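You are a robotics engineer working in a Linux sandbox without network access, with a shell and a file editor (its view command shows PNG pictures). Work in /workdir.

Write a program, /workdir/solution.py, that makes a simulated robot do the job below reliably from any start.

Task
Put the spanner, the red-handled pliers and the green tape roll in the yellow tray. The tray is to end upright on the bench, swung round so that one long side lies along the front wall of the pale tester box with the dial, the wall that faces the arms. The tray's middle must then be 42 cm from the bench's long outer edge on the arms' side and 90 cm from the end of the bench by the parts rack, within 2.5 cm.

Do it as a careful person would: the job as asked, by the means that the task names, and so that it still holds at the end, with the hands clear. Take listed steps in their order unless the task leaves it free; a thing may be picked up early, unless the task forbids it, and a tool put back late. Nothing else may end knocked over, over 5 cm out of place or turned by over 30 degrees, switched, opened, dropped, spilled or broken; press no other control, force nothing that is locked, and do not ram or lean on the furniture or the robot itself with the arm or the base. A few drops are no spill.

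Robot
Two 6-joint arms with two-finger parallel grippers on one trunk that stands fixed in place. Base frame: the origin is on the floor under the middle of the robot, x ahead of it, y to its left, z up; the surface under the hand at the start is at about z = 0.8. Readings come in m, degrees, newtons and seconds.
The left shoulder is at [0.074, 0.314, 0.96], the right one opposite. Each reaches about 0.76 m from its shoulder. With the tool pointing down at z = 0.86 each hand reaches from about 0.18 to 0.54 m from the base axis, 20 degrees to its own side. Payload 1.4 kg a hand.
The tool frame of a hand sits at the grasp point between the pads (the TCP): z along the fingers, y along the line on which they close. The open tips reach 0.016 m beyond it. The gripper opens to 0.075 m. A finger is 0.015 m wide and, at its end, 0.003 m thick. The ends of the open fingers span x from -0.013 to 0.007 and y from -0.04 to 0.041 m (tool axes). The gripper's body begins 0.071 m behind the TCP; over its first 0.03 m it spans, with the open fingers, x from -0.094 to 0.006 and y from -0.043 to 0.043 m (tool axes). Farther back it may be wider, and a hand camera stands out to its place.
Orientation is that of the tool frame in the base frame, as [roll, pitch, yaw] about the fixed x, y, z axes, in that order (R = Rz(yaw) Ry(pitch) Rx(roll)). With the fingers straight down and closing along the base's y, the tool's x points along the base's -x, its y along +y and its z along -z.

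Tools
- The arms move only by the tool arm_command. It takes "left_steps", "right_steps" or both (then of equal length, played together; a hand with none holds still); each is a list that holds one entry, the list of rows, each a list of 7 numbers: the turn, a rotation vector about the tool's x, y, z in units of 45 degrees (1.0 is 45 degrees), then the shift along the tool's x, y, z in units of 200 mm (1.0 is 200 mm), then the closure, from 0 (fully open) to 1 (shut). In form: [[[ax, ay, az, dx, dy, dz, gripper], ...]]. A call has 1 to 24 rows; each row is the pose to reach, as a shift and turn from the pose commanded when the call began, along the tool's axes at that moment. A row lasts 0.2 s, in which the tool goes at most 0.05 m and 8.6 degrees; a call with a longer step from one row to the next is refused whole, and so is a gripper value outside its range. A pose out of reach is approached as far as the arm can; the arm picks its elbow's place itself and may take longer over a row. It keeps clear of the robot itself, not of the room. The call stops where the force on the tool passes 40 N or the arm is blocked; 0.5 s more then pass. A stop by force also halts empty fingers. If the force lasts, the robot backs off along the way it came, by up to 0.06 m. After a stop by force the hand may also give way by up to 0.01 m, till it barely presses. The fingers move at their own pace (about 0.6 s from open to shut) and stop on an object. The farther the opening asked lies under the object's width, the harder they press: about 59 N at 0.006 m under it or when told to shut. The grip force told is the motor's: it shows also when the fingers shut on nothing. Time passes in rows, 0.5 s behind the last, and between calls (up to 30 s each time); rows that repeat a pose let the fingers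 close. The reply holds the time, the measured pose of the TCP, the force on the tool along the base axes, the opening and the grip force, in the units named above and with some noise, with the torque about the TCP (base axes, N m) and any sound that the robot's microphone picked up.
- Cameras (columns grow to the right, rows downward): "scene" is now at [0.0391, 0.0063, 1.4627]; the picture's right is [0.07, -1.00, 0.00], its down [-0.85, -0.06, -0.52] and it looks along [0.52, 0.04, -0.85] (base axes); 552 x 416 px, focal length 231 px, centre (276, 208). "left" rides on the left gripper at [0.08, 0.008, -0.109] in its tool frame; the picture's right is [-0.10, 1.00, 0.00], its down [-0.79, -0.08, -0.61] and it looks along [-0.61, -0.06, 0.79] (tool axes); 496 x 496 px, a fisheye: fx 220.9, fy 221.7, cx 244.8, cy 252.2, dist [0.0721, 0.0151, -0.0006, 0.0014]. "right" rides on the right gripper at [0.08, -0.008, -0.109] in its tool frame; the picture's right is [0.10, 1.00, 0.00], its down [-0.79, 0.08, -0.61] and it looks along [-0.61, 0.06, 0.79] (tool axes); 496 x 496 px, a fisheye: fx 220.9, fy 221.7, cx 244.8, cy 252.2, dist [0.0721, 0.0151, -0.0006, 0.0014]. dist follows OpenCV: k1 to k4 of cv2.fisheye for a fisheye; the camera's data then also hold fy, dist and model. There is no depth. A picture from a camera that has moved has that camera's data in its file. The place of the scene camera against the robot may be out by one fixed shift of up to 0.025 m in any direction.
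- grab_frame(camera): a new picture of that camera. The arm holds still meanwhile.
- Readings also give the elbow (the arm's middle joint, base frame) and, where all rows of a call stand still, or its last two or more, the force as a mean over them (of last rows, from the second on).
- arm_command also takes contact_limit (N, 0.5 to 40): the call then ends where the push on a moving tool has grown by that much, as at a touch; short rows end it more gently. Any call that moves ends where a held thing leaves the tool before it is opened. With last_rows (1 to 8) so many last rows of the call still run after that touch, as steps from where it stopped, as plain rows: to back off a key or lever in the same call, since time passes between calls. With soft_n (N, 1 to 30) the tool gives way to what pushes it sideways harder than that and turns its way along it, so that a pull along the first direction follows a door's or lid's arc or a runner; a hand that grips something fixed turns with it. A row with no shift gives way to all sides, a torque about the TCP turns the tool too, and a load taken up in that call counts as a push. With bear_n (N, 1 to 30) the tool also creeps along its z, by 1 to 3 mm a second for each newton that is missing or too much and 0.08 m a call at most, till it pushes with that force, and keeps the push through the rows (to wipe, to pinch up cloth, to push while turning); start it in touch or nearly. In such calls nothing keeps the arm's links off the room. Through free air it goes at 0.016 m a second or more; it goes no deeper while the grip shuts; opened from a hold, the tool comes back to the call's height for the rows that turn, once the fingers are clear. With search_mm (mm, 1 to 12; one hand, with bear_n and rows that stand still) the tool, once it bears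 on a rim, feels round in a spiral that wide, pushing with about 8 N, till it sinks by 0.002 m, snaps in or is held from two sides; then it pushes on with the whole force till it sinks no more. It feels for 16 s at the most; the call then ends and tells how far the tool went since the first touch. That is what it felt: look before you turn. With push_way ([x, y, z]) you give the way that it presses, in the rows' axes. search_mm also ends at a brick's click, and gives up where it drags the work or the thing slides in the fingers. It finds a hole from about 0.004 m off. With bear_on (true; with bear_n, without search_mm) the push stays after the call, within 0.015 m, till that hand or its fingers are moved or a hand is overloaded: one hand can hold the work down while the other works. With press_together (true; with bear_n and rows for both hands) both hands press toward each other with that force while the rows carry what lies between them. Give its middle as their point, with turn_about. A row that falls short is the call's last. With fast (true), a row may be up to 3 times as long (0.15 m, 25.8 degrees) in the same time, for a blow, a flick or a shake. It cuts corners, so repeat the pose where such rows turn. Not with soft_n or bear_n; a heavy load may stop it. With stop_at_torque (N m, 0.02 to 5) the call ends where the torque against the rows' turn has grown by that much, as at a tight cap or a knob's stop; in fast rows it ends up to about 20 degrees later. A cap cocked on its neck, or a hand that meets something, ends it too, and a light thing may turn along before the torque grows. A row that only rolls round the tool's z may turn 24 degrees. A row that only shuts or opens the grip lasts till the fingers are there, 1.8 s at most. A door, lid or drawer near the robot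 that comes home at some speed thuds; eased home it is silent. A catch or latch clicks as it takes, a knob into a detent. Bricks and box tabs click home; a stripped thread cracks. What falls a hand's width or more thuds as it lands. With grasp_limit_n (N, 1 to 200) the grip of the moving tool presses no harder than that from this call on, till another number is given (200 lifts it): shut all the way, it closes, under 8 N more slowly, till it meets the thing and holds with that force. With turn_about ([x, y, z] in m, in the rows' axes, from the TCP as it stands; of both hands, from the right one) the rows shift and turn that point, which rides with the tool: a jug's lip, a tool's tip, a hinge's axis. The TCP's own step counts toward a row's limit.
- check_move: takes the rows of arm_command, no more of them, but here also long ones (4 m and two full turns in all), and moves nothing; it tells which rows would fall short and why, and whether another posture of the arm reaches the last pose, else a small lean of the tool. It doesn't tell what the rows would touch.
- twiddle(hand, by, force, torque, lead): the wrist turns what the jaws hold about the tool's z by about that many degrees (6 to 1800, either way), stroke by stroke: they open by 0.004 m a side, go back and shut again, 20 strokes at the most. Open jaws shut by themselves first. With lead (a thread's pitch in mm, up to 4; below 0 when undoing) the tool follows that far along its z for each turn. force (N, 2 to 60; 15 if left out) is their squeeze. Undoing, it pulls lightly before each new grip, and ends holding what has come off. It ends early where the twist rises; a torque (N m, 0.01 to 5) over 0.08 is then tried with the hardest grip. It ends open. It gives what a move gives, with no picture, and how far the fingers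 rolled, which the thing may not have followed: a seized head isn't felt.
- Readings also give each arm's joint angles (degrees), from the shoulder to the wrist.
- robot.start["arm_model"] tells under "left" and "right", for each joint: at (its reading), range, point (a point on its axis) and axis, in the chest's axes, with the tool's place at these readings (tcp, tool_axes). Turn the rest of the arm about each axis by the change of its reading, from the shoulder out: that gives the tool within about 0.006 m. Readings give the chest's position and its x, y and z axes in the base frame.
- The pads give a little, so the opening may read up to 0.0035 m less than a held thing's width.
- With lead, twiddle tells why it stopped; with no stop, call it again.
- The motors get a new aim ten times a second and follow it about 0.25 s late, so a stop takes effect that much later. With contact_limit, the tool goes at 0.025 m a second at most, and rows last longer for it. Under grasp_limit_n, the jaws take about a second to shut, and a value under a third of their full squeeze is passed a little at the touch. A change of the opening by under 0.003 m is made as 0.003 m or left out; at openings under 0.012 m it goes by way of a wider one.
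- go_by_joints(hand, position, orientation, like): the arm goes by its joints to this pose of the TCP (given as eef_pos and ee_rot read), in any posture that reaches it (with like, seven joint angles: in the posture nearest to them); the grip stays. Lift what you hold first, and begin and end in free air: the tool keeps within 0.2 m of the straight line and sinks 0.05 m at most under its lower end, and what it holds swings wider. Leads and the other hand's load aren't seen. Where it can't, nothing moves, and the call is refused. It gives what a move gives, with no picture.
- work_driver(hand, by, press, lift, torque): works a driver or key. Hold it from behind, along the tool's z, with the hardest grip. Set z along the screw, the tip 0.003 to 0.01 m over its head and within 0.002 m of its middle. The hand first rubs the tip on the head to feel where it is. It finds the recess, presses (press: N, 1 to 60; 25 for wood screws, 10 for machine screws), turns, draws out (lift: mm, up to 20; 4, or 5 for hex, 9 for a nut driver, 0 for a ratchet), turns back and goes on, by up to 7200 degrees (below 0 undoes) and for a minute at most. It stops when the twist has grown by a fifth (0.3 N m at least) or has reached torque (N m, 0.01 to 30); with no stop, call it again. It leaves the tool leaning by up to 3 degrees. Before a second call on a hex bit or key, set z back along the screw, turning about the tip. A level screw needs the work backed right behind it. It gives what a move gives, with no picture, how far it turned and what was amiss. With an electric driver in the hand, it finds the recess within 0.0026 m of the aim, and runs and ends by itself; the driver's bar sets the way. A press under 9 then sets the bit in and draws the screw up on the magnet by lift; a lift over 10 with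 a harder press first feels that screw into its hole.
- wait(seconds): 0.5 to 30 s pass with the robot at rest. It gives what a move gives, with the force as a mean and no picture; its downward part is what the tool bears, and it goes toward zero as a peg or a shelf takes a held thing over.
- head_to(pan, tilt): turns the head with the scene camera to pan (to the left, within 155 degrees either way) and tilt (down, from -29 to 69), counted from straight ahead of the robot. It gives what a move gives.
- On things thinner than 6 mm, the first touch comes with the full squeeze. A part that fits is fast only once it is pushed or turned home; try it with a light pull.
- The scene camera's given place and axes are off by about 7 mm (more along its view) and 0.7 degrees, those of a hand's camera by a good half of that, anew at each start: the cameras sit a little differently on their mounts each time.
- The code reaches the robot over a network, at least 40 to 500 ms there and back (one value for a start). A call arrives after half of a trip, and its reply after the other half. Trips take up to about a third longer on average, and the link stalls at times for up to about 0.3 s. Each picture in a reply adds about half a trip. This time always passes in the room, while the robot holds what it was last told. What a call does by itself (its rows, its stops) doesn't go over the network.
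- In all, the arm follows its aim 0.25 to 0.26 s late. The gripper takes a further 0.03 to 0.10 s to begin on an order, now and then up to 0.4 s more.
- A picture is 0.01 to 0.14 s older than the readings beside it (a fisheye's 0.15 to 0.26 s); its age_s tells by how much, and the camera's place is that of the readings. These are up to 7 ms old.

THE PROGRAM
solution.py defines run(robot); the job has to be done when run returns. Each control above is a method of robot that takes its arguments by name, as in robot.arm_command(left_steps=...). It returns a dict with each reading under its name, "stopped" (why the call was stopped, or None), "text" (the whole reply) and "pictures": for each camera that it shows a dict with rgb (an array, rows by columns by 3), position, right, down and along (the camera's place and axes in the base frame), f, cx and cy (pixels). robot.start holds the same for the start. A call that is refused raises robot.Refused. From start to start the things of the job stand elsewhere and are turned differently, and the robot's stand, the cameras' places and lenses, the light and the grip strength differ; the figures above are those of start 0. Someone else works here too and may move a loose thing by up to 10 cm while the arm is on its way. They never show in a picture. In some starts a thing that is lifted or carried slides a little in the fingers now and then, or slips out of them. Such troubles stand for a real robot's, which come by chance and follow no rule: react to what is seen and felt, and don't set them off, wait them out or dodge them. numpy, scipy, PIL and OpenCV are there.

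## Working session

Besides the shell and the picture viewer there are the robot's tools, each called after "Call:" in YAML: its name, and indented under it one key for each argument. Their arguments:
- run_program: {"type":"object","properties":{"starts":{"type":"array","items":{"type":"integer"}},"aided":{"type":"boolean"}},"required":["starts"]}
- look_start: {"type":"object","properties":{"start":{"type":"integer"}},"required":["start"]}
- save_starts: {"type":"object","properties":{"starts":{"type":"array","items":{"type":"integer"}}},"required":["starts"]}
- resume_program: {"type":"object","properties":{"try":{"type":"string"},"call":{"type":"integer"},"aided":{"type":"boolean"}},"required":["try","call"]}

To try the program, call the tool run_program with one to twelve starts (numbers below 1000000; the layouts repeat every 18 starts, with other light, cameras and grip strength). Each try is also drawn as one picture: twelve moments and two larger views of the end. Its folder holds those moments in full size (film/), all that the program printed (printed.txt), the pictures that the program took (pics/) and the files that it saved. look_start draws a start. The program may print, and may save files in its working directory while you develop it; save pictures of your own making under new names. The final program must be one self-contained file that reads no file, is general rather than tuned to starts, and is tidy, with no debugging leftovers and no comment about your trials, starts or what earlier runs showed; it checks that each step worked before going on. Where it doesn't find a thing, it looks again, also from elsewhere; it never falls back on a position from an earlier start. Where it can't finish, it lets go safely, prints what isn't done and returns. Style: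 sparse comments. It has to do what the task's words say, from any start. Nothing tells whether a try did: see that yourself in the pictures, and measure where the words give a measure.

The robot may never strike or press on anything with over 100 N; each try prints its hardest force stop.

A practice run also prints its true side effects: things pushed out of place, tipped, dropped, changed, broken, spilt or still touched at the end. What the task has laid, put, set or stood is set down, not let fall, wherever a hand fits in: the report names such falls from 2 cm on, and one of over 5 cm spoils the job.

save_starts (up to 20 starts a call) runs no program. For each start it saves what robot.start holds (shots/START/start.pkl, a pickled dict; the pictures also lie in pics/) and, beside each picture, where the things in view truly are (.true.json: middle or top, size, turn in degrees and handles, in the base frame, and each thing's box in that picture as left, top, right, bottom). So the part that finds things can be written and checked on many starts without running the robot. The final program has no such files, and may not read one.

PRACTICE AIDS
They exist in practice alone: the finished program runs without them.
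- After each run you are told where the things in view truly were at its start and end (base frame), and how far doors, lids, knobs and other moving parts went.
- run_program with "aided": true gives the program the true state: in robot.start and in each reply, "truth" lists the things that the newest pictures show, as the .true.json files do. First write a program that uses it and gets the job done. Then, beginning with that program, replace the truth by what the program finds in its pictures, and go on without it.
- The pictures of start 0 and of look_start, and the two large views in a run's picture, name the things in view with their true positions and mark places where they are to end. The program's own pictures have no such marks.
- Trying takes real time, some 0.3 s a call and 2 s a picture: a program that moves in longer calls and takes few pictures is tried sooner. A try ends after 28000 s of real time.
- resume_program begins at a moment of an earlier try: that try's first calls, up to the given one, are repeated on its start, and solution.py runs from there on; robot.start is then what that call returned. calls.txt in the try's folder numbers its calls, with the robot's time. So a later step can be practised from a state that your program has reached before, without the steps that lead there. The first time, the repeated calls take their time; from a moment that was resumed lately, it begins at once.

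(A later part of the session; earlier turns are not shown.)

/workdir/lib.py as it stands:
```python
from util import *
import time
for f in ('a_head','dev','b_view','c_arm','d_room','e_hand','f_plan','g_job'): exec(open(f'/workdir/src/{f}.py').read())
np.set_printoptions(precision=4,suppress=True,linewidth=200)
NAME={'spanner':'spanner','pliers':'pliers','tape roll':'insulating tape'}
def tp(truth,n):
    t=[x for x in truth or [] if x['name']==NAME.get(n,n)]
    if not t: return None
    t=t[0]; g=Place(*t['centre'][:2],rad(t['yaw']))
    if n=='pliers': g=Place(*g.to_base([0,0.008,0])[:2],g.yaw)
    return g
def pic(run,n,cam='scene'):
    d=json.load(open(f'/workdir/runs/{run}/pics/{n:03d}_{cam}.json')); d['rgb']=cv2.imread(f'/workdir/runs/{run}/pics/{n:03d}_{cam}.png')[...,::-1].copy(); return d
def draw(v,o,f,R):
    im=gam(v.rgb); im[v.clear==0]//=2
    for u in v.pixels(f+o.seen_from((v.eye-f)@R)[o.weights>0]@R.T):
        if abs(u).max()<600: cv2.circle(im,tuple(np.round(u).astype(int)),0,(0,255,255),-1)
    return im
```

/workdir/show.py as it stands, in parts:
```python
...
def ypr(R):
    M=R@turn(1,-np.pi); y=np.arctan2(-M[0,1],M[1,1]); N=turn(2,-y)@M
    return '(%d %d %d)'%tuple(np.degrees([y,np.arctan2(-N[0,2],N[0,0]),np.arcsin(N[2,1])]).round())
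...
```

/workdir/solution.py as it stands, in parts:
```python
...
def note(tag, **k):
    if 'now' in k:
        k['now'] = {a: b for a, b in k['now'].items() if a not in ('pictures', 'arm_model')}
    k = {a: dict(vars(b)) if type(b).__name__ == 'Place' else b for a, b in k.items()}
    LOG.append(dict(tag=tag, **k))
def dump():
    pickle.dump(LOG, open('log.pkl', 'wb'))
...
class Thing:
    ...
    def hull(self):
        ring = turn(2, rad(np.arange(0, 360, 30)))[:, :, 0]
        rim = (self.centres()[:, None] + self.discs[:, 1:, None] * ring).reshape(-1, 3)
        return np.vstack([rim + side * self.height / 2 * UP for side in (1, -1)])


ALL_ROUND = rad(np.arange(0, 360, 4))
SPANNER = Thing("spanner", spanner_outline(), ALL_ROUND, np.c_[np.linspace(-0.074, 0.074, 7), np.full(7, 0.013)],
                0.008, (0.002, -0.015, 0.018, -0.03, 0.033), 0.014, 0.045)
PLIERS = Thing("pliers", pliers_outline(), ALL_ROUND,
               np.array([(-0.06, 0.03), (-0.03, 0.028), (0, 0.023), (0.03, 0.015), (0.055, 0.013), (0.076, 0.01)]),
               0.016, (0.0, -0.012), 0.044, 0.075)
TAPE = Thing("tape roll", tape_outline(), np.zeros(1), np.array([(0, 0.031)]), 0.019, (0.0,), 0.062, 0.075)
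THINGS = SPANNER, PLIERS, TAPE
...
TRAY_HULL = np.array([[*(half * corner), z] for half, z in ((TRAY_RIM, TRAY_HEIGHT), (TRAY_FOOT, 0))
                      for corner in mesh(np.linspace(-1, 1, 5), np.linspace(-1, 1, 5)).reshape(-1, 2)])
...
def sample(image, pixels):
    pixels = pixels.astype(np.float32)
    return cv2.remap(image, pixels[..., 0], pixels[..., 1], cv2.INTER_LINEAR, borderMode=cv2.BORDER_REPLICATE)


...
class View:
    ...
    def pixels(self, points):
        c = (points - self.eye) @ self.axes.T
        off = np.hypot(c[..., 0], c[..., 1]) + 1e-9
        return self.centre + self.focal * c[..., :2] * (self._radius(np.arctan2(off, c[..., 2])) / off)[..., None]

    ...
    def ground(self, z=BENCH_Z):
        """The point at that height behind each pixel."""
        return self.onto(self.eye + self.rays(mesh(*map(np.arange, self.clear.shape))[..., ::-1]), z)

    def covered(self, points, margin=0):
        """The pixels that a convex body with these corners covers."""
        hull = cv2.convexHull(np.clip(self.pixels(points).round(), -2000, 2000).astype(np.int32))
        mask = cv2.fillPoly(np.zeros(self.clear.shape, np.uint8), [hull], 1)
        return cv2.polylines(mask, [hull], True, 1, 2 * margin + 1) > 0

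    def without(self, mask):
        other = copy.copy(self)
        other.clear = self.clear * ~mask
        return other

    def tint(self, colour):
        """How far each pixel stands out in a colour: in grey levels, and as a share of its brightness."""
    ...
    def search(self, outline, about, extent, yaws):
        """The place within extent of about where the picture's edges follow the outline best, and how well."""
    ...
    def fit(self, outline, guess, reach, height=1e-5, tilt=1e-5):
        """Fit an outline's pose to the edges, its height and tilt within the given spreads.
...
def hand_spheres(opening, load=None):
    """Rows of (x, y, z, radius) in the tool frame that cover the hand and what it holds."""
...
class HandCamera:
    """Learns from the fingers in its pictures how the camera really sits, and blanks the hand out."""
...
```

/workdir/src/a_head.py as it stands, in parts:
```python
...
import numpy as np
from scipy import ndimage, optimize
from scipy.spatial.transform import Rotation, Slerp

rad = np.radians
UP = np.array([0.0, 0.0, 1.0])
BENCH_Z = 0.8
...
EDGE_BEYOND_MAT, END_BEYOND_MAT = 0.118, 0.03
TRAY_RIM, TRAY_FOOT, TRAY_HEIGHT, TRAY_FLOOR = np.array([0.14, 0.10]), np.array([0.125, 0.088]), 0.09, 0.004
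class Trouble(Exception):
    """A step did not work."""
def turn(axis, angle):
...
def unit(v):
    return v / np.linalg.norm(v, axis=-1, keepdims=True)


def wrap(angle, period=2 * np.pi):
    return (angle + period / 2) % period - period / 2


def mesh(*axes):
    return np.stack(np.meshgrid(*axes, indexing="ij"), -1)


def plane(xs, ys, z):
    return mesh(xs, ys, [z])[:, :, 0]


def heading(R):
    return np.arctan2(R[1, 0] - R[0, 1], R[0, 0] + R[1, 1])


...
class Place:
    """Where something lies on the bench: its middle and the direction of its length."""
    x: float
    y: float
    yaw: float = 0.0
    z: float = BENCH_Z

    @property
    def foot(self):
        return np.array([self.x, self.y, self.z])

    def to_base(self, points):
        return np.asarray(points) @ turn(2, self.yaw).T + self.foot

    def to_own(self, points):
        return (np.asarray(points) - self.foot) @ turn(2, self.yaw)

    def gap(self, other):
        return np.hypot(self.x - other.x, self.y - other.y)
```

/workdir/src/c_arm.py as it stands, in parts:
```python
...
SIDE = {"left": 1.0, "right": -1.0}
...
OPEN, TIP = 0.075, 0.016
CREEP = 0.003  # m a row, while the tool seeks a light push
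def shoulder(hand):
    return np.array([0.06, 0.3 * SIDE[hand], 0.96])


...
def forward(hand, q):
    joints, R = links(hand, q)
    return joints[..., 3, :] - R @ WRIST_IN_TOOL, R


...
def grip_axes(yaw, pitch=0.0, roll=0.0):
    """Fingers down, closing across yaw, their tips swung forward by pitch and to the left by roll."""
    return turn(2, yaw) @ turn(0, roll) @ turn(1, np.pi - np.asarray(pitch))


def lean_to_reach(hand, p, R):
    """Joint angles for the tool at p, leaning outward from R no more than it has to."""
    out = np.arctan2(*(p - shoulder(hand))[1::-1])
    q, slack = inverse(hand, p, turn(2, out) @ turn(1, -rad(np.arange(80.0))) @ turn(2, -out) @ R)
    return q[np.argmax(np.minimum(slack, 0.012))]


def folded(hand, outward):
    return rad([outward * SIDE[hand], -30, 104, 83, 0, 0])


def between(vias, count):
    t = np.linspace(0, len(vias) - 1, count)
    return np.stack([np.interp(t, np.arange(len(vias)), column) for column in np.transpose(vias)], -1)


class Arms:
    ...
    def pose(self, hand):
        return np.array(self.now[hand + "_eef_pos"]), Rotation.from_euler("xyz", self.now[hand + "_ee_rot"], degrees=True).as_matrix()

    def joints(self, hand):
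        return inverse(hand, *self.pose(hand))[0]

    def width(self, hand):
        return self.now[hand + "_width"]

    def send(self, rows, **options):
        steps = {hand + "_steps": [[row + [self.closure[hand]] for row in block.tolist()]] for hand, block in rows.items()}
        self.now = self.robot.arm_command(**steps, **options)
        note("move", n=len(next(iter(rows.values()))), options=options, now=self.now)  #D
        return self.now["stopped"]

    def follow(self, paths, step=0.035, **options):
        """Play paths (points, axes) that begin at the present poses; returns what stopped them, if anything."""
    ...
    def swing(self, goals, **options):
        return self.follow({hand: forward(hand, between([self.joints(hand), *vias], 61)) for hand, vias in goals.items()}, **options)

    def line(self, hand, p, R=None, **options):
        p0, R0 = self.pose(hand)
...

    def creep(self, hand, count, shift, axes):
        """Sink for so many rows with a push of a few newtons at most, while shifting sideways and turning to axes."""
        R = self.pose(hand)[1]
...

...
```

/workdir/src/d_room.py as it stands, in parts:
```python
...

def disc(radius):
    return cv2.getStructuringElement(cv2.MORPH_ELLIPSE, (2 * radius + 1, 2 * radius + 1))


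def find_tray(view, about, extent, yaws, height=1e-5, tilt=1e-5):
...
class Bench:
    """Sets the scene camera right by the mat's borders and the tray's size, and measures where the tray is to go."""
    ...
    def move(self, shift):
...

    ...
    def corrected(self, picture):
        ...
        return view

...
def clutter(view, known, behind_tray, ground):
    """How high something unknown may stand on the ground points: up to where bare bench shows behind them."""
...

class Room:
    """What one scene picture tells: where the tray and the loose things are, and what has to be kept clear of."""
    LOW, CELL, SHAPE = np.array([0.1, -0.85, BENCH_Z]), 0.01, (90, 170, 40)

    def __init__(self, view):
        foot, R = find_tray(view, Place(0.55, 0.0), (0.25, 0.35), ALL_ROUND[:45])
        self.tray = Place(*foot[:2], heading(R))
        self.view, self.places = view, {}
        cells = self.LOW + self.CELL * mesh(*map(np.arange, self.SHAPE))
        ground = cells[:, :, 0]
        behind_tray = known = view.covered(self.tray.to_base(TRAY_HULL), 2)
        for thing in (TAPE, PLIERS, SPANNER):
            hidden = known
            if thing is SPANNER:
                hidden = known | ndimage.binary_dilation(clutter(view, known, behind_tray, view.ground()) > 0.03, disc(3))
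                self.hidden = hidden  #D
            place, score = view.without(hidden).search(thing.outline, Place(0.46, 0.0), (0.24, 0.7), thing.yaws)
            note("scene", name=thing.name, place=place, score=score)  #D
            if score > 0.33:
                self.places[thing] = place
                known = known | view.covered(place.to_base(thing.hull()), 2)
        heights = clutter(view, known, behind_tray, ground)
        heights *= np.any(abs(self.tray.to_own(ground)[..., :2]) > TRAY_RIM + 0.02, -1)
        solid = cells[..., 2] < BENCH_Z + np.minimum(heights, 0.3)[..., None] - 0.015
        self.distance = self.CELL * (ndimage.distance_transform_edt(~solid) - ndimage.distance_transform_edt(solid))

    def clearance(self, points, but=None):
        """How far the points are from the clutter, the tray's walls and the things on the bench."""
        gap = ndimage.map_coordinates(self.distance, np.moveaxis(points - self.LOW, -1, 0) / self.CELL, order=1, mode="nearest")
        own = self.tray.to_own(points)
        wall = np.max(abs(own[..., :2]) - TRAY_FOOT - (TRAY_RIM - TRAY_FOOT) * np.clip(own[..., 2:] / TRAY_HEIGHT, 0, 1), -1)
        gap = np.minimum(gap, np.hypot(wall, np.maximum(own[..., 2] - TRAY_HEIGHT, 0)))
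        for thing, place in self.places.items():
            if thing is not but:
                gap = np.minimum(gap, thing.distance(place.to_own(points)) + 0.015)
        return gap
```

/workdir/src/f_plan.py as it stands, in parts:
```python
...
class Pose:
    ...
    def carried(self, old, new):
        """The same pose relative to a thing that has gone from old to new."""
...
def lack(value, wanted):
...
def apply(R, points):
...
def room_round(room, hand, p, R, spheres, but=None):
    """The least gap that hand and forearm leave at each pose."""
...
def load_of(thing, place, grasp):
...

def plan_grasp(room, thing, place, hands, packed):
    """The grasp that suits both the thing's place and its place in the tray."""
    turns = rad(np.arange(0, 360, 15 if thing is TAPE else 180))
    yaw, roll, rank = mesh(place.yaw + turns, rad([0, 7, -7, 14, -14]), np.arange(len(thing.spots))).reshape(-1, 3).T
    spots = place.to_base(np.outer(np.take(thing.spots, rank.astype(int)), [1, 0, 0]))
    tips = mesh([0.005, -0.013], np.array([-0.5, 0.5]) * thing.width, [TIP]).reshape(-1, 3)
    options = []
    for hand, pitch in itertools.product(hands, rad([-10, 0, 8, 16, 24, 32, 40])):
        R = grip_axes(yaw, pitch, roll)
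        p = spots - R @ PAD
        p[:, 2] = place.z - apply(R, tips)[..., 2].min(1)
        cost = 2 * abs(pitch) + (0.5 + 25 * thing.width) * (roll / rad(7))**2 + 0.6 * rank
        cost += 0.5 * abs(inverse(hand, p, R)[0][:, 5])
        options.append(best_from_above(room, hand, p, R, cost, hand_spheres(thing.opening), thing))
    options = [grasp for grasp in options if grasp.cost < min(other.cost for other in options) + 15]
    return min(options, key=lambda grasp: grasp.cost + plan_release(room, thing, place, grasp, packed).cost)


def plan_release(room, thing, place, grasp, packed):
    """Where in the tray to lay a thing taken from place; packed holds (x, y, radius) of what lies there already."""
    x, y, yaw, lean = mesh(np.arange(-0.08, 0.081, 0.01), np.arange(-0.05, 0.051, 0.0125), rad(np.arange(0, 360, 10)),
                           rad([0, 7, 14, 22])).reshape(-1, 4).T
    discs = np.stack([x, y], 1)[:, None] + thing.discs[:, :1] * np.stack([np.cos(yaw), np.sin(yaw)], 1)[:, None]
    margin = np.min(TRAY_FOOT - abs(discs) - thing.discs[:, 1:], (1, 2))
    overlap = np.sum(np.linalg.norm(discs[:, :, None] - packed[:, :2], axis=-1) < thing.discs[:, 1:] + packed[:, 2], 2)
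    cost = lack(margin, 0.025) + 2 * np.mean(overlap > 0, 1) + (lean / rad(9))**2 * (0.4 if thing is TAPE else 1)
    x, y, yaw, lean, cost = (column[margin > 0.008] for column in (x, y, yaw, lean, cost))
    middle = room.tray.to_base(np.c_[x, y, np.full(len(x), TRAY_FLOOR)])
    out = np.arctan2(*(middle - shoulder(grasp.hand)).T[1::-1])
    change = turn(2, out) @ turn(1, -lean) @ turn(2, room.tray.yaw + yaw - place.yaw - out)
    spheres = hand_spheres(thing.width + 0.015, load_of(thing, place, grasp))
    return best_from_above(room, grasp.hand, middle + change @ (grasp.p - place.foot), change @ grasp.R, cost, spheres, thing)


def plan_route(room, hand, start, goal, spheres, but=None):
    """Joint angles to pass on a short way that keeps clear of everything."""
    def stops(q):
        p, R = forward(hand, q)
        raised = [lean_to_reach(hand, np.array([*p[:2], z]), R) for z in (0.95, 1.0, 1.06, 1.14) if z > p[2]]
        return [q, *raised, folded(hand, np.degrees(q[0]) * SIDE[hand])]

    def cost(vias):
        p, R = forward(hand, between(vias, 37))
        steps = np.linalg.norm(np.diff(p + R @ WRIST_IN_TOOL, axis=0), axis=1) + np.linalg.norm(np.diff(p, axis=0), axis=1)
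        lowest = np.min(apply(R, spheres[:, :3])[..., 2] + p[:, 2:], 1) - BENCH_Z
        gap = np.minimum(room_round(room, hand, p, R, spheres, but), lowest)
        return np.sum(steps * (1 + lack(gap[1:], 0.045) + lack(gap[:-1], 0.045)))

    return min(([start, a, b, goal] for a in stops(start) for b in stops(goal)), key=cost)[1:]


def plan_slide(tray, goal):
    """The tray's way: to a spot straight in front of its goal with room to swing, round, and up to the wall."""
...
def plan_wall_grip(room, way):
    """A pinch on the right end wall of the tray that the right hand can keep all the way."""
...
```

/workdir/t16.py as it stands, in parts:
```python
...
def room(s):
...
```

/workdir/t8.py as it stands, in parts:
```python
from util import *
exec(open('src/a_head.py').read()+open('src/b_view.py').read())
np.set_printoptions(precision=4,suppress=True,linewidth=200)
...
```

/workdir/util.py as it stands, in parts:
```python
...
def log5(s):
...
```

View /workdir/v/a.png

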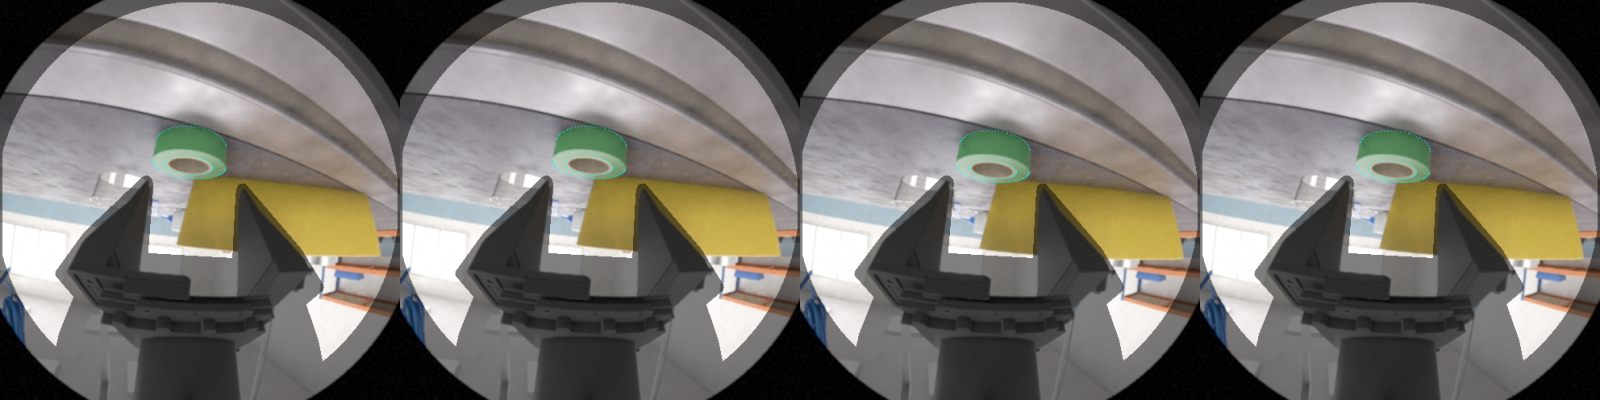

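```bash
cd /workdir && cp -r src src_ctx2 && python3 - <<'E'
import re
def sub(path,a,b,cnt=1):
    s=open(path).read(); assert s.count(a)>=1,(path,a); open(path,'w').write(s.replace(a,b,cnt))
sub('src/a_head.py','from scipy import ndimage, optimize\n','from scipy import ndimage, optimize\nfrom scipy.spatial import KDTree\n')
sub('src/c_arm.py','''        self.now = self.robot.arm_command(**steps, **options)
''','''        try:
            self.now = self.robot.arm_command(**steps, **options)
        except self.robot.Refused as refusal:
            raise Trouble(f"a move was refused: {refusal}") from refusal
''')
s=open('src/d_room.py').read()
i=s.index('class Room:'); j=s.index('    def clearance(')
s=s[:i]+'''class Room:
    """What one scene picture tells: where the tray and the wanted things are, and what has to be kept clear of."""
    LOW, CELL, SHAPE = np.array([0.1, -0.85, BENCH_Z]), 0.01, (90, 170, 40)

    def __init__(self, bench, picture, wanted):
        self.bench, self.view, self.places = bench, bench.view(picture), {}
        foot, R = find_tray(self.view, Place(0.55, 0.0), (0.25, 0.35), ALL_ROUND[:45])
        self.tray = Place(*foot[:2], bench.goal.yaw + wrap(heading(R) - bench.goal.yaw, np.pi))
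        self.behind_tray = self.known = self.view.covered(self.tray.to_base(TRAY_HULL), 2)
        self.cells = self.LOW + self.CELL * mesh(*map(np.arange, self.SHAPE))
        self.beside_tray = np.any(abs(self.tray.to_own(self.cells[:, :, 0])[..., :2]) > TRAY_RIM + 0.02, -1)
        self.chart()
        for thing in reversed(wanted):
            hidden = self.known
            if thing is SPANNER:
                tall = clutter(self.view, self.known, self.behind_tray, self.view.ground()) > 0.03
                hidden = hidden | ndimage.binary_dilation(tall, disc(3))
            place, score = self.view.without(hidden).search(thing.outline, Place(0.46, 0.0), (0.24, 0.7), thing.yaws)
            note("scene", name=thing.name, place=place, score=score)  #D
            if score > 0.33:
                self.add(thing, place)

    def add(self, thing, place):
        self.places[thing] = place
        self.known = self.known | self.view.covered(place.to_base(thing.hull()), 2)
        self.chart()

    def chart(self):
        heights = clutter(self.view, self.known, self.behind_tray, self.cells[:, :, 0]) * self.beside_tray
        solid = self.cells[..., 2] < BENCH_Z + np.minimum(heights, 0.3)[..., None] - 0.015
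        self.distance = self.CELL * (ndimage.distance_transform_edt(~solid) - ndimage.distance_transform_edt(solid))

'''+s[j:]
s=s.rstrip('\n')+'''


class Contents:
    """What a hand camera sees on the tray's floor: which things, told by their colours, and which spots are taken."""

    def __init__(self, view, foot, R):
        cells = plane(*(np.arange(-half, half, 0.002) for half in TRAY_FOOT), 0.012)
        at = view.pixels(foot + cells @ R.T)
        seen = sample(view.clear, at) > 0.99
        yellow, red, green = (seen & (sample(view.tint(colour)[1], at) > 0.3) for colour in ("yellow", "red", "green"))
        steel = seen & ~yellow & ~ndimage.binary_dilation(red | green, disc(2))
        cm2 = {thing: 0.04 * mask.sum() for thing, mask in ((SPANNER, steel), (PLIERS, red), (TAPE, green))}
        note("contents", seen=round(seen.mean(), 2), area=np.array(list(cm2.values())))  #D
        if cm2[PLIERS] > 7:
            cm2[SPANNER] -= PLIERS_HEAD_CM2
        self.things = {thing for thing, area in cm2.items() if area > 7}
        self.taken = KDTree(np.vstack([cells[steel | red | green][:, :2], [1, 1]]))


'''
s=s.replace('''def disc(radius):''','''PLIERS_HEAD_CM2 = 17


def disc(radius):''')
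s=s.replace('''    @property
    def goal(self):''','''    def inland(self, points):
        """How far the points are inside the bench's near edge."""
        return self.corner.to_own(points)[..., 0] + EDGE_BEYOND_MAT

    @property
    def goal(self):''')
open('src/d_room.py','w').write(s)

p='src/f_plan.py'
sub(p,'def plan_grasp(room, thing, place, hands, packed):','def plan_grasp(room, thing, place, hands, contents):')
sub(p,'plan_release(room, thing, place, grasp, packed).cost','plan_release(room, thing, place, grasp, contents).cost')
sub(p,'''def plan_release(room, thing, place, grasp, packed):
    """Where in the tray to lay a thing taken from place; packed holds (x, y, radius) of what lies there already."""''','''def plan_release(room, thing, place, grasp, contents):
    """Where in the tray to lay a thing taken from place."""''')
sub(p,'''    overlap = np.sum(np.linalg.norm(discs[:, :, None] - packed[:, :2], axis=-1) < thing.discs[:, 1:] + packed[:, 2], 2)
    cost = lack(margin, 0.025) + 2 * np.mean(overlap > 0, 1)''','''    overlap = contents.taken.query(discs)[0] < thing.discs[:, 1] + 0.004
    cost = lack(margin, 0.025) + 3 * np.mean(overlap, 1)''')
sub(p,'cost = 2 * abs(pitch) + (0.5','cost = 2 * abs(pitch) + (pitch / rad(34))**4 + (0.5')
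sub(p,'''def plan_route(room, hand, start, goal, spheres, but=None):
    """Joint angles to pass on a short way that keeps clear of everything."""''','''def plan_route(room, hand, start, goal, spheres, loaded, but):
    """Joint angles to pass on a short way that keeps clear of everything, and keeps a load low over the bench."""''')
sub(p,'''        return np.sum(steps * (1 + lack(gap[1:], 0.045) + lack(gap[:-1], 0.045)))
''','''        risk = lack(gap, 0.045) + loaded * (0.1 * lack(room.bench.inland(p), 0.1) + 0.02 * lack(BENCH_Z + 0.15, p[:, 2]))
        return np.sum(steps * (1 + risk[1:] + risk[:-1]))
''')
E
cat > src/g_job.py <<'E'
# ---------------------------------------------------------------- the job

HEAD_POSES = (12, 52), (17, 48), (8, 55), (22, 52)
PARKED = {"left": folded("left", 70), "right": folded("right", 50)}
LOOKOUTS = ("left", Place(0.44, 0.25)), ("left", Place(0.44, 0.5)), ("right", Place(0.46, -0.16))
TRIES = 5


def locate(view, thing, about, extent, yaws, least=0.6):
    """The thing's place in a hand camera's view, or None."""
    if thing is SPANNER:
        view = view.without(ndimage.binary_dilation(view.tint("red")[1] > 0.3, disc(3)))
    guess, score = view.search(thing.outline, about, (extent, extent), yaws)
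    foot, R, support = view.fit(thing.outline, guess, 0.005, 0.008, 0.03)
    note("sight", name=thing.name, foot=foot, R=R, score=score, support=support, extent=extent, eye=view.eye)  #D
    if (score > 0.4 and support > least) or (score > 0.8 and support > 0.35):
        return Place(*foot[:2], about.yaw if thing is TAPE else heading(R), foot[2])
    return None


class Job:
    def __init__(self, robot):
        self.robot, self.arms = robot, Arms(robot)
        self.cameras = {hand: HandCamera() for hand in SIDE}
        self.bench = self.room = self.contents = None
        self.held = None  # (thing, where it lay, grasp)
        self.wanted, self.refuted = list(THINGS), {}
        self.tray_placed = False

    # ---- looking

    def picture(self, camera):
        reply = self.robot.grab_frame(camera=camera)
        note("shot", cam=camera, pic=reply["pictures"][camera], now=self.arms.now, truth=reply.get("truth"))  #D
        return reply["pictures"][camera]

    def hand_view(self, hand):
        self.arms.now = self.robot.wait(seconds=0.5)
        return self.cameras[hand].view(self.picture(hand), *self.arms.pose(hand), self.arms.width(hand))

    def overlook(self, hand, spot):
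        out = unit((spot.foot - shoulder(hand)) * [1, 1, 0])
        q = np.array([lean_to_reach(hand, spot.foot - 0.04 * out + height * UP, grip_axes(np.arctan2(out[1], out[0])))
                      for height in (0.2, 0.25, 0.3)])
        gap = room_round(self.room, hand, *forward(hand, q), hand_spheres(OPEN))
        self.go(hand, q[np.argmax(np.minimum(gap, 0.03))])
        return self.hand_view(hand)

    def survey(self):
        self.tray_placed = False
        self.park()
        self.room = Room(self.bench, self.picture("scene"), self.wanted)
        self.tray_placed = self.tray_error(self.bench.goal) < 0.012

    def track_tray(self):
        """Bring the tray's place up to date while an arm hides part of it; returns how far it has gone."""
        old = self.room.tray
        view = self.bench.corrected(self.picture("scene"))
        foot, R = find_tray(view, old, (0.2, 0.2), old.yaw + rad(np.arange(-40, 41, 4)))
        self.room.tray = Place(*foot[:2], old.yaw + wrap(heading(R) - old.yaw, np.pi))
        return self.tray_error(old)

    def read_tray(self, view):
        """Note what lies in the tray; returns the tray's pose as that hand camera sees it."""
        tray = self.room.tray
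        foot, R = find_tray(view, tray, (0.06, 0.06), tray.yaw + rad(np.arange(-8, 9, 2)), 0.012, 0.05)
        self.contents = Contents(view, foot, R)
        self.wanted = [thing for thing in self.wanted if thing not in self.contents.things]
        return foot, R

    def calibrate(self, pan, tilt):
        """Level the scene camera by the bench, and shift it till it sees the tray where a hand camera does."""
        self.arms.now = self.robot.head_to(pan=pan, tilt=tilt)
        self.bench = Bench(self.picture("scene"))
        self.survey()
        for _ in range(4):
            tray = self.room.tray
            view, p = self.overlook("left", tray), self.arms.pose("left")[0]
            self.park()
            if self.track_tray() < 0.008:
                foot, R = self.read_tray(view)
                seen = p + Rotation.from_rotvec(np.cross(R[:, 2], UP)).apply(foot - p)
                note("align", shift=seen - tray.foot, raw=foot - tray.foot)  #D
                self.bench.move((seen - tray.foot)[:2])
                return
        raise Trouble("the tray does not stay still")

    def find(self, thing):
        """Where the scene picture shows the thing; failing that, where a look round with the hands does."""
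        place, refuted = self.room.places.pop(thing, None), self.refuted.pop(thing, None)
        if place and not (refuted and refuted.gap(place) < 0.04):
            return place
        for hand, spot in LOOKOUTS:
            view = self.overlook(hand, spot)
            view.clear *= self.bench.inland(view.ground()) > 0
            place = locate(view.without(view.covered(self.room.tray.to_base(TRAY_HULL), 2)), thing, spot, 0.26, thing.yaws)
            if place:
                return Place(place.x, place.y, place.yaw)
        raise Trouble(f"no sight of the {thing.name}")

    def sight(self, hand, thing, expected):
        view = self.hand_view(hand)
        place = (locate(view, thing, expected, 0.025, expected.yaw + rad(np.arange(-12, 13, 2)), 0.72)
                 or locate(view, thing, expected, 0.14, thing.yaws))
        if not place:
            self.refuted[thing] = expected
            raise Trouble(f"the hand camera does not show the {thing.name}")
        return place

    # ---- moving

    def fold_up(self):
        """Draw both arms in from their starting poses, the right one by way of the open middle of the bench."""
        goals = {}
        for hand, side in SIDE.items():
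            p, R = self.arms.pose(hand)
            up = lean_to_reach(hand, p + 0.08 * UP, R)
            outward = -30 if hand == "right" else np.degrees(up[0])
            goals[hand] = [up, np.r_[rad(outward * side), up[1:]], folded(hand, outward), PARKED[hand]]
        self.check(self.arms.swing(goals))

    @staticmethod
    def check(stopped):
        if stopped:
            raise Trouble(f"a move was stopped: {stopped}")

    def go(self, hand, q, but=None):
        """Take a hand to these joint angles, with the other one parked."""
        for other in SIDE.keys() - {hand}:
            self.park_hand(other)
        self.route(hand, q, but)

    def route(self, hand, q, but=None):
        spheres = hand_spheres(self.arms.width(hand), load_of(*self.held) if self.held else None)
        self.check(self.arms.swing({hand: plan_route(self.room, hand, self.arms.joints(hand), q, spheres, bool(self.held), but)}))

    def travel(self, pose, height, but=None):
        self.go(pose.hand, lean_to_reach(pose.hand, pose.p + height * UP, pose.R), but)

    def straight(self, hand, p, R, **options):
        return self.arms.line(hand, *forward(hand, lean_to_reach(hand, p, R)), **options)

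    def rise(self, hand, height=0.14):
        """Straight up, and again if the soft joints leave the hand short of that height over the bench."""
        top = np.array([*self.arms.pose(hand)[0][:2], BENCH_Z + height])
        for _ in range(3):
            p, R = self.arms.pose(hand)
            if p[2] < top[2] - 0.012:
                self.check(self.straight(hand, top, R, step=0.02))

    def lower(self, pose, touch):
        """Creep down to the pose, or with touch till the hand bears on something; returns how far over the pose it is."""
        hand = pose.hand
        for _ in range(12):
            p, R = self.arms.pose(hand)
            over = p[2] - pose.p[2]
            if over < (-0.03 if touch else 0.02):
                break
            count = int(np.clip((over - (0 if touch else 0.008)) / CREEP, 4, 14))
            if over > 0.012:
                aim, axes = forward(hand, lean_to_reach(hand, pose.p + max(over - count * CREEP, 0) * UP, pose.R))
                stopped = self.arms.creep(hand, count, (aim - p) * [1, 1, 0], axes)
            else:
                stopped = self.arms.creep(hand, count, np.zeros(3), R)
            if stopped or p[2] - self.arms.pose(hand)[0][2] < 0.003:
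                return self.arms.pose(hand)[0][2] - pose.p[2]
        if not touch:
            self.check(self.straight(hand, pose.p, pose.R, step=0.008))
        return self.arms.pose(hand)[0][2] - pose.p[2]

    def park_hand(self, hand):
        if abs(self.arms.joints(hand) - PARKED[hand]).max() > rad(12):
            self.rise(hand, 0.13)
            self.route(hand, PARKED[hand])

    def park(self):
        for hand in SIDE:
            self.park_hand(hand)

    # ---- loading

    def holds(self, hand, thing):
        return 0.5 * thing.width < self.arms.width(hand) < thing.width + 0.012

    def approach(self, thing, place, hands):
        self.room.add(thing, place)
        grasp = plan_grasp(self.room, thing, place, hands, self.contents)
        note("grasp", name=thing.name, grasp=vars(grasp))  #D
        self.arms.grip(grasp.hand, thing.opening)
        self.travel(grasp, 0.11, thing)
        return grasp

    def pick(self, thing):
        place = self.find(thing)
        grasp = self.approach(thing, place, SIDE)
        for _ in range(8):
            seen = self.sight(grasp.hand, thing, place)
            if seen.gap(place) > 0.03 or abs(wrap(seen.yaw - place.yaw)) > rad(15):
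                self.rise(grasp.hand, 0.12)
                self.track_tray()
                place, grasp = seen, self.approach(thing, seen, SIDE)
                continue
            place, grasp = seen, grasp.carried(place, seen)
            p, R = self.arms.pose(grasp.hand)
            if p[2] - grasp.p[2] < 0.05 and np.hypot(*(grasp.p - p)[:2]) < 0.005:
                break
            if self.lower(Pose(grasp.hand, grasp.p + (thing.height + 0.014) * UP, grasp.R), touch=False) > 0.02:
                raise Trouble(f"something is in the way of the {thing.name}")
        hand = grasp.hand
        if self.lower(grasp, touch=True) > 0.012:
            raise Trouble(f"the fingers did not get down beside the {thing.name}")
        self.arms.grip(hand, 0)
        if not self.holds(hand, thing):
            raise Trouble(f"the fingers missed the {thing.name}")
        p, R = self.arms.pose(hand)
        self.held = thing, Place(place.x, place.y, place.yaw), Pose(hand, np.array([*p[:2], grasp.p[2] - place.z + BENCH_Z]), R)
        self.rise(hand)

    def put(self):
        thing, place, grasp = self.held
        for _ in range(4):
            release = plan_release(self.room, thing, place, grasp, self.contents)
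            note("release", name=thing.name, grasp=vars(release))  #D
            self.travel(release, 0.13, thing)
            self.check(self.straight(grasp.hand, release.p + 0.12 * UP, release.R))
            down = self.track_tray() < 0.008 and self.holds(grasp.hand, thing) and self.lower(release, touch=True) < 0.03
            if not self.holds(grasp.hand, thing):
                raise Trouble(f"the fingers lost the {thing.name}")
            if down:
                self.let_go()
                return
            self.rise(grasp.hand)
        raise Trouble(f"the {thing.name} would not go down into the tray")

    def let_go(self):
        hand, self.held = self.held[2].hand, None
        self.arms.grip(hand, self.arms.width(hand) + 0.016)
        self.rise(hand)

    def load(self, thing, again):
        if again:
            self.read_tray(self.overlook("left", self.room.tray))
        if thing in self.wanted:
            self.pick(thing)
            hand = self.held[2].hand
            self.put()
            self.read_tray(self.overlook(hand, self.room.tray))
        if thing in self.wanted:
            raise Trouble(f"no sight of the {thing.name} in the tray")

    # ---- the tray

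    def tray_error(self, target):
        return self.room.tray.gap(target) + 0.15 * abs(wrap(self.room.tray.yaw - target.yaw))

    def slide_tray(self):
        hand = "right"
        self.arms.grip(hand, 0.06)
        for _ in range(4):
            way = plan_slide(self.room.tray, self.bench.goal)
            grip = plan_wall_grip(self.room, way)
            note("wallgrip", grasp=vars(grip))  #D
            self.travel(grip, 0.08)
            self.check(self.straight(hand, grip.p + 0.065 * UP, grip.R))
            if self.track_tray() < 0.008:
                break
        else:
            raise Trouble("the tray does not stay still")
        if self.lower(grip, touch=False) > 0.015 or not 0.001 < self.arms.grip(hand, 0) < 0.009:
            raise Trouble("the fingers missed the tray's wall")
        self.track_tray()
        for target in way:
            for _ in range(8):
                tray = self.room.tray
                if self.tray_error(target) < (0.005 if target is way[-1] else 0.012):
                    break
                share = min(1, 0.07 / self.tray_error(target), 0.7 if target is way[-1] and tray.gap(target) > 0.02 else 1)
                step = Place(*(np.array([tray.x, tray.y, tray.yaw]) * (1 - share) + share * np.array([target.x, target.y, target.yaw])))
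                aim = Pose(hand, *self.arms.pose(hand)).carried(tray, step)
                self.check(self.arms.line(hand, aim.p, aim.R, step=0.008))
                self.track_tray()
                note("slide", step=vars(step), tray=vars(self.room.tray))  #D
                if self.tray_error(step) > 0.03:
                    raise Trouble("the tray does not follow the hand")
        self.free_hands()

    # ---- all of it

    def free_hands(self):
        """Lay back what a hand still holds, and get the hands open and off the bench."""
        if self.held and self.holds(self.held[2].hand, self.held[0]):
            thing, _, grasp = self.held
            with suppress(Trouble):
                self.rise(grasp.hand)
                self.travel(grasp, 0.11, thing)
            with suppress(Trouble):
                self.lower(grasp, touch=True)
                self.let_go()
        self.held = None
        for hand in SIDE:
            with suppress(Trouble):
                if self.arms.closure[hand] == 1:
                    self.arms.grip(hand, self.arms.width(hand) + 0.03)
                self.rise(hand)

    def attempt(self, step, *args):
        try:
            step(*args)
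        except Trouble as trouble:
            print(f"Setback: {trouble}.")
            note("trouble", text=str(trouble))  #D
            self.free_hands()
            return False
        return True

    def work(self):
        if not any(self.attempt(self.fold_up) for _ in range(3)):
            return
        if not any(self.attempt(self.calibrate, *head) for head in HEAD_POSES):
            return
        tries = Counter()
        while any(self.attempt(self.survey) for _ in range(3)):
            thing = next((thing for thing in self.wanted if tries[thing] < TRIES), None)
            if thing:
                self.attempt(self.load, thing, tries[thing] > 0)
            elif not self.tray_placed and tries["tray"] < TRIES:
                self.attempt(self.slide_tray)
            else:
                return
            tries[thing or "tray"] += 1


def run(robot):
    job = Job(robot)
    try:  #D
        job.work()  #D
    finally:  #D
        dump()  #D
    job.work()  #F
    for thing in job.wanted:
        print(f"Not done: putting the {thing.name} in the tray.")
    if not job.tray_placed:
        print("Not done: setting the tray along the tester box.")
E
cat > build.py <<'E'
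import sys,re
final=len(sys.argv)>1
parts=['a_head']+([] if final else ['dev'])+['b_view','c_arm','d_room','e_hand','f_plan','g_job']
s=''.join(open(f'/workdir/src/{p}.py').read() for p in parts)
drop,keep=('#D','  #F') if final else ('#F',None)
s=''.join(l for l in s.splitlines(True) if not l.rstrip().endswith(drop))
if final: s=s.replace('  #F\n','\n')
open('/workdir/solution.py','w').write(s); compile(s,'s','exec'); print(len(s.splitlines()),'lines')
E
python3 build.py; cat t16.py
```

```text
1151 lines
from lib import *
from multiprocessing import Pool
def ypr(R):
    M=R@turn(1,-np.pi); y=np.arctan2(-M[0,1],M[1,1]); N=turn(2,-y)@M
    return np.degrees([y,np.arctan2(-N[0,2],N[0,0]),np.arcsin(N[2,1])]).round()
def room(s):
    try: return pickle.load(open(f'v/room{s}.pkl','rb'))
    except Exception: pass
    e=log5(s)[0]; b=Bench(e['pic']); v=b.view(e['pic']); fo,R=find_tray(v,Place(0.55,0.0),(0.25,0.35),ALL_ROUND[:45])
    b.move(tp(e['truth'],'parts tray').foot[:2]-fo[:2]); r=Room(b.view(e['pic'])); r.tray.yaw=b.goal.yaw+wrap(r.tray.yaw-b.goal.yaw,np.pi)
    r.places={t.name:p for t,p in r.places.items()}
    pickle.dump((b,r),open(f'v/room{s}.pkl','wb')); return b,r
def f(s):
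    b,r=room(s); r.places={t:r.places[t.name] for t in THINGS}; packed=np.zeros((0,3)); out=[]; t0=time.time()
    for t in THINGS:
        pl=r.places[t]; g=plan_grasp(r,t,pl,SIDE,packed); rel=plan_release(r,t,pl,g,packed); ld=load_of(t,pl,g)
        gap=min(room_round(r,g.hand,g.p+z*UP,g.R,hand_spheres(t.opening),t) for z in (0,.025,.05,.08))
        gap2=min(room_round(r,g.hand,rel.p+z*UP,rel.R,hand_spheres(t.width+.015,ld),t) for z in (0,.025,.05,.08))
        packed=np.vstack([packed,np.c_[r.tray.to_own(rel.p+ld[:,:3]@rel.R.T)[:,:2],ld[:,3]]]); del r.places[t]
        out.append('%s%s c%.1f g%.0f>%s%s c%.1f g%.0f'%(g.hand[0],ypr(g.R),g.cost,gap*1e3,ypr(rel.R),(r.tray.to_own(rel.p)[:2]*100).round(),rel.cost,gap2*1e3))
    w=plan_wall_grip(r,plan_slide(r.tray,b.goal))
    print(s,(' | '.join(out)+' | %s %s %.1f'%(ypr(w.R),(r.tray.to_own(w.p)[1]*100).round(),w.cost)).replace('. ',' ').replace('.]',']').replace('  ',' '),'%.0fs'%(time.time()-t0),flush=True)
if __name__=='__main__':
    cv2.setNumThreads(1)
    Pool(2).map(f,LAY)
```

```bash
cd /workdir && cat > t16.py <<'E'
from show import *
from multiprocessing import Pool
class C: pass
def f(s):
    t0=time.time()
    e=log5(s)[0]; b=Bench(e['pic']); v=b.view(e['pic']); fo,R=find_tray(v,Place(0.55,0.0),(0.25,0.35),ALL_ROUND[:45])
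    b.move(tp(e['truth'],'parts tray').foot[:2]-fo[:2]); r=Room(b,e['pic'],list(THINGS))
    c=C(); pts=np.array([[1,1.]]); c.taken=KDTree(pts); out=[]
    for t in THINGS:
        pl=r.places[t]; g=plan_grasp(r,t,pl,SIDE,c); rel=plan_release(r,t,pl,g,c); ld=load_of(t,pl,g)
        gap=min(room_round(r,g.hand,g.p+z*UP,g.R,hand_spheres(t.opening),t) for z in (0,.025,.05,.08))
        gap2=min(room_round(r,g.hand,rel.p+z*UP,rel.R,hand_spheres(t.width+.015,ld),t) for z in (0,.025,.05,.08))
        q0=lean_to_reach(g.hand,g.p+0.12*UP,g.R)
        ro=plan_route(r,g.hand,q0,lean_to_reach(g.hand,rel.p+0.13*UP,rel.R),hand_spheres(t.width,ld),True,t)
        P=forward(g.hand,between([q0,*ro],37))[0]
        d=r.tray.to_own(rel.p+ld[:,:3]@rel.R.T)[:,:2]
        ov=np.mean(c.taken.query(d)[0]<ld[:,3])
        pts=np.vstack([pts,(d[:,None]+ld[:,3:,None]*0.8*turn(2,np.arange(12)*0.52)[:,:2,0]).reshape(-1,2)]); c.taken=KDTree(pts); del r.places[t]
        out.append('%s%s c%.1f g%.0f>%s c%.1f g%.0f o%.1f z%.2f i%.2f'%(g.hand[0],ypr(g.R),g.cost,gap*1e3,ypr(rel.R),rel.cost,gap2*1e3,ov,P[:,2].max(),b.inland(P).min()))
    print(s,' | '.join(out),'%.0fs'%(time.time()-t0),flush=True)
if __name__=='__main__':
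    cv2.setNumThreads(1)
    Pool(2).map(f,LAY)
E
python3 t16.py
```

```text
0 l(100 0 0) c0.6 g106>(85 0 0) c0.1 g26 o0.0 z1.06 i0.14 | l(4 24 0) c1.1 g90>(-45 24 0) c1.3 g25 o0.3 z1.00 i0.09 | r(15 16 0) c0.6 g33>(30 16 0) c3.9 g22 o1.0 z0.96 i0.12 16s
2 l(-36 8 0) c0.7 g48>(75 8 0) c0.1 g27 o0.0 z1.09 i-0.01 | l(0 16 0) c0.7 g36>(-35 16 0) c1.6 g26 o0.5 z1.01 i0.14 | r(-60 -10 0) c0.9 g27>(105 -10 0) c0.1 g27 o0.0 z1.00 i0.18 17s
1 l(-4 0 0) c0.2 g81>(84 0 0) c0.1 g26 o0.0 z1.06 i0.12 | l(16 24 0) c1.3 g78>(-46 24 0) c1.3 g25 o0.3 z0.98 i0.09 | r(-90 0 0) c2.6 g17>(-66 -2 14) c4.0 g30 o1.0 z1.00 i0.20 15s
6 l(48 8 0) c0.5 g43>(75 8 0) c0.1 g27 o0.0 z1.09 i-0.02 | l(0 16 0) c0.8 g40>(-45 16 0) c1.1 g29 o0.3 z0.97 i0.12 | r(0 0 0) c0.0 g30>(115 0 0) c3.0 g30 o1.0 z1.00 i0.15 16s
8 l(112 0 0) c0.7 g106>(85 0 0) c0.5 g27 o0.0 z1.06 i0.12 | l(-32 24 0) c1.3 g46>(-35 24 0) c2.0 g20 o0.3 z1.01 i0.15 | r(30 0 0) c0.3 g27>(-65 -2 14) c4.1 g30 o1.0 z1.00 i0.06 16s
10 l(-52 0 0) c0.6 g50>(85 0 0) c0.1 g27 o0.0 z1.00 i0.15 | l(-8 16 0) c0.7 g53>(-35 16 0) c1.1 g26 o0.3 z1.01 i0.14 | r(30 16 0) c0.7 g30>(25 23 1) c4.2 g20 o1.0 z0.97 i0.09 17s
9 l(16 8 0) c0.3 g114>(76 8 0) c0.2 g25 o0.0 z1.01 i0.12 | l(4 16 0) c0.8 g30>(-44 16 0) c1.1 g29 o0.3 z1.00 i0.16 | r(0 0 0) c0.0 g39>(116 0 0) c3.0 g36 o1.0 z0.97 i0.06 16s
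12 l(4 8 0) c0.3 g31>(75 8 0) c0.2 g25 o0.0 z1.01 i0.11 | l(-4 16 0) c0.6 g59>(-35 16 0) c1.6 g26 o0.5 z1.14 i0.19 | r(-75 -10 0) c1.0 g30>(100 -10 0) c0.1 g27 o0.0 z1.00 i0.18 15s
13 l(8 8 0) c0.3 g44>(75 8 0) c0.1 g27 o0.0 z1.00 i0.18 | l(-92 16 0) c2.1 g21>(-45 16 0) c1.1 g29 o0.3 z1.06 i0.23 | r(15 -10 0) c0.5 g31>(-70 -10 0) c3.1 g27 o1.0 z1.00 i0.15 16s
15 l(-8 0 0) c0.2 g37>(85 0 0) c0.5 g27 o0.0 z1.06 i0.11 | l(0 24 0) c1.1 g52>(-45 24 0) c1.3 g25 o0.3 z1.14 i0.22 | r(30 -10 0) c0.9 g24>(-66 -13 14) c4.0 g31 o1.0 z1.06 i0.12 16s
14 l(88 8 0) c0.9 g94>(74 8 0) c0.1 g27 o0.0 z1.06 i0.13 | l(-4 16 0) c0.7 g28>(-46 16 0) c1.1 g29 o0.3 z1.01 i0.16 | r(0 16 0) c1.4 g21>(-66 16 0) c3.0 g32 o1.0 z1.00 i0.19 16s
16 l(12 0 0) c0.0 g68>(-55 0 0) c0.0 g30 o0.0 z1.06 i0.12 | l(-4 32 -7) c11.4 g2>(-85 32 -7) c3.6 g17 o0.5 z1.09 i-0.01 | l(-60 16 0) c0.6 g31>(-65 16 0) c3.0 g35 o1.0 z1.00 i0.08 17s
17 l(40 8 0) c0.5 g125>(75 8 0) c0.1 g27 o0.0 z1.01 i0.13 | l(0 32 -7) c5.3 g17>(-35 32 -7) c2.7 g19 o0.3 z0.96 i0.20 | r(0 16 0) c1.0 g24>(-65 16 0) c3.0 g32 o1.0 z1.00 i0.20 15s
```

```bash
cd /workdir && python3 - <<'E'
def sub(path,a,b,cnt=1):
    s=open(path).read(); assert s.count(a)>=1,(path,a); open(path,'w').write(s.replace(a,b,cnt))
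sub('src/f_plan.py','''        raised = [lean_to_reach(hand, np.array([*p[:2], z]), R) for z in (0.95, 1.0, 1.06, 1.14) if z > p[2]]
        return [q, *raised, folded(hand, np.degrees(q[0]) * SIDE[hand])]
''','''        spots = [np.array([*(p[:2] - back * turn(2, q[0])[:2, 0]), z]) for back in (0, 0.06) for z in (0.96, 1.0, 1.06, 1.14)]
        return [q, *(lean_to_reach(hand, spot, R) for spot in spots), folded(hand, np.degrees(q[0]) * SIDE[hand])]
''')
sub('src/g_job.py','self.lower(release, touch=True) < 0.03','self.lower(release, touch=True) < 0.035')
E
python3 t16.py | sed -E 's/[lr]\([^)]*\) c[0-9.]+ g-?[0-9]+>\([^)]*\) c[0-9.]+ g[0-9]+ o[0-9.]+//g'
```

```text
0  z0.96 i0.14 |  z1.00 i0.09 |  z0.97 i0.12 19s
2  z0.96 i0.14 |  z1.00 i0.14 |  z1.00 i0.17 23s
1  z0.96 i0.12 |  z1.00 i0.09 |  z1.00 i0.20 20s
6  z0.96 i0.16 |  z0.97 i0.12 |  z0.96 i0.15 18s
8  z0.96 i0.12 |  z0.96 i0.15 |  z1.00 i0.06 16s
10  z0.96 i0.09 |  z1.00 i0.14 |  z0.96 i0.09 17s
9  z0.96 i0.12 |  z0.97 i0.10 |  z0.97 i0.06 16s
12  z0.96 i0.11 |  z1.00 i0.13 |  z1.00 i0.17 15s
13  z0.96 i0.12 |  z1.00 i0.18 |  z1.00 i0.15 18s
15  z0.96 i0.11 |  z1.00 i0.16 |  z1.00 i0.12 16s
14  z0.96 i0.13 |  z0.97 i0.10 |  z0.97 i0.19 16s
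16  z0.97 i0.06 |  z0.97 i0.17 |  z1.00 i0.08 20s
17  z0.96 i0.13 |  z0.97 i0.14 |  z0.97 i0.20 19s
```

```bash
cd /workdir && python3 build.py
```

```text
1151 lines
```

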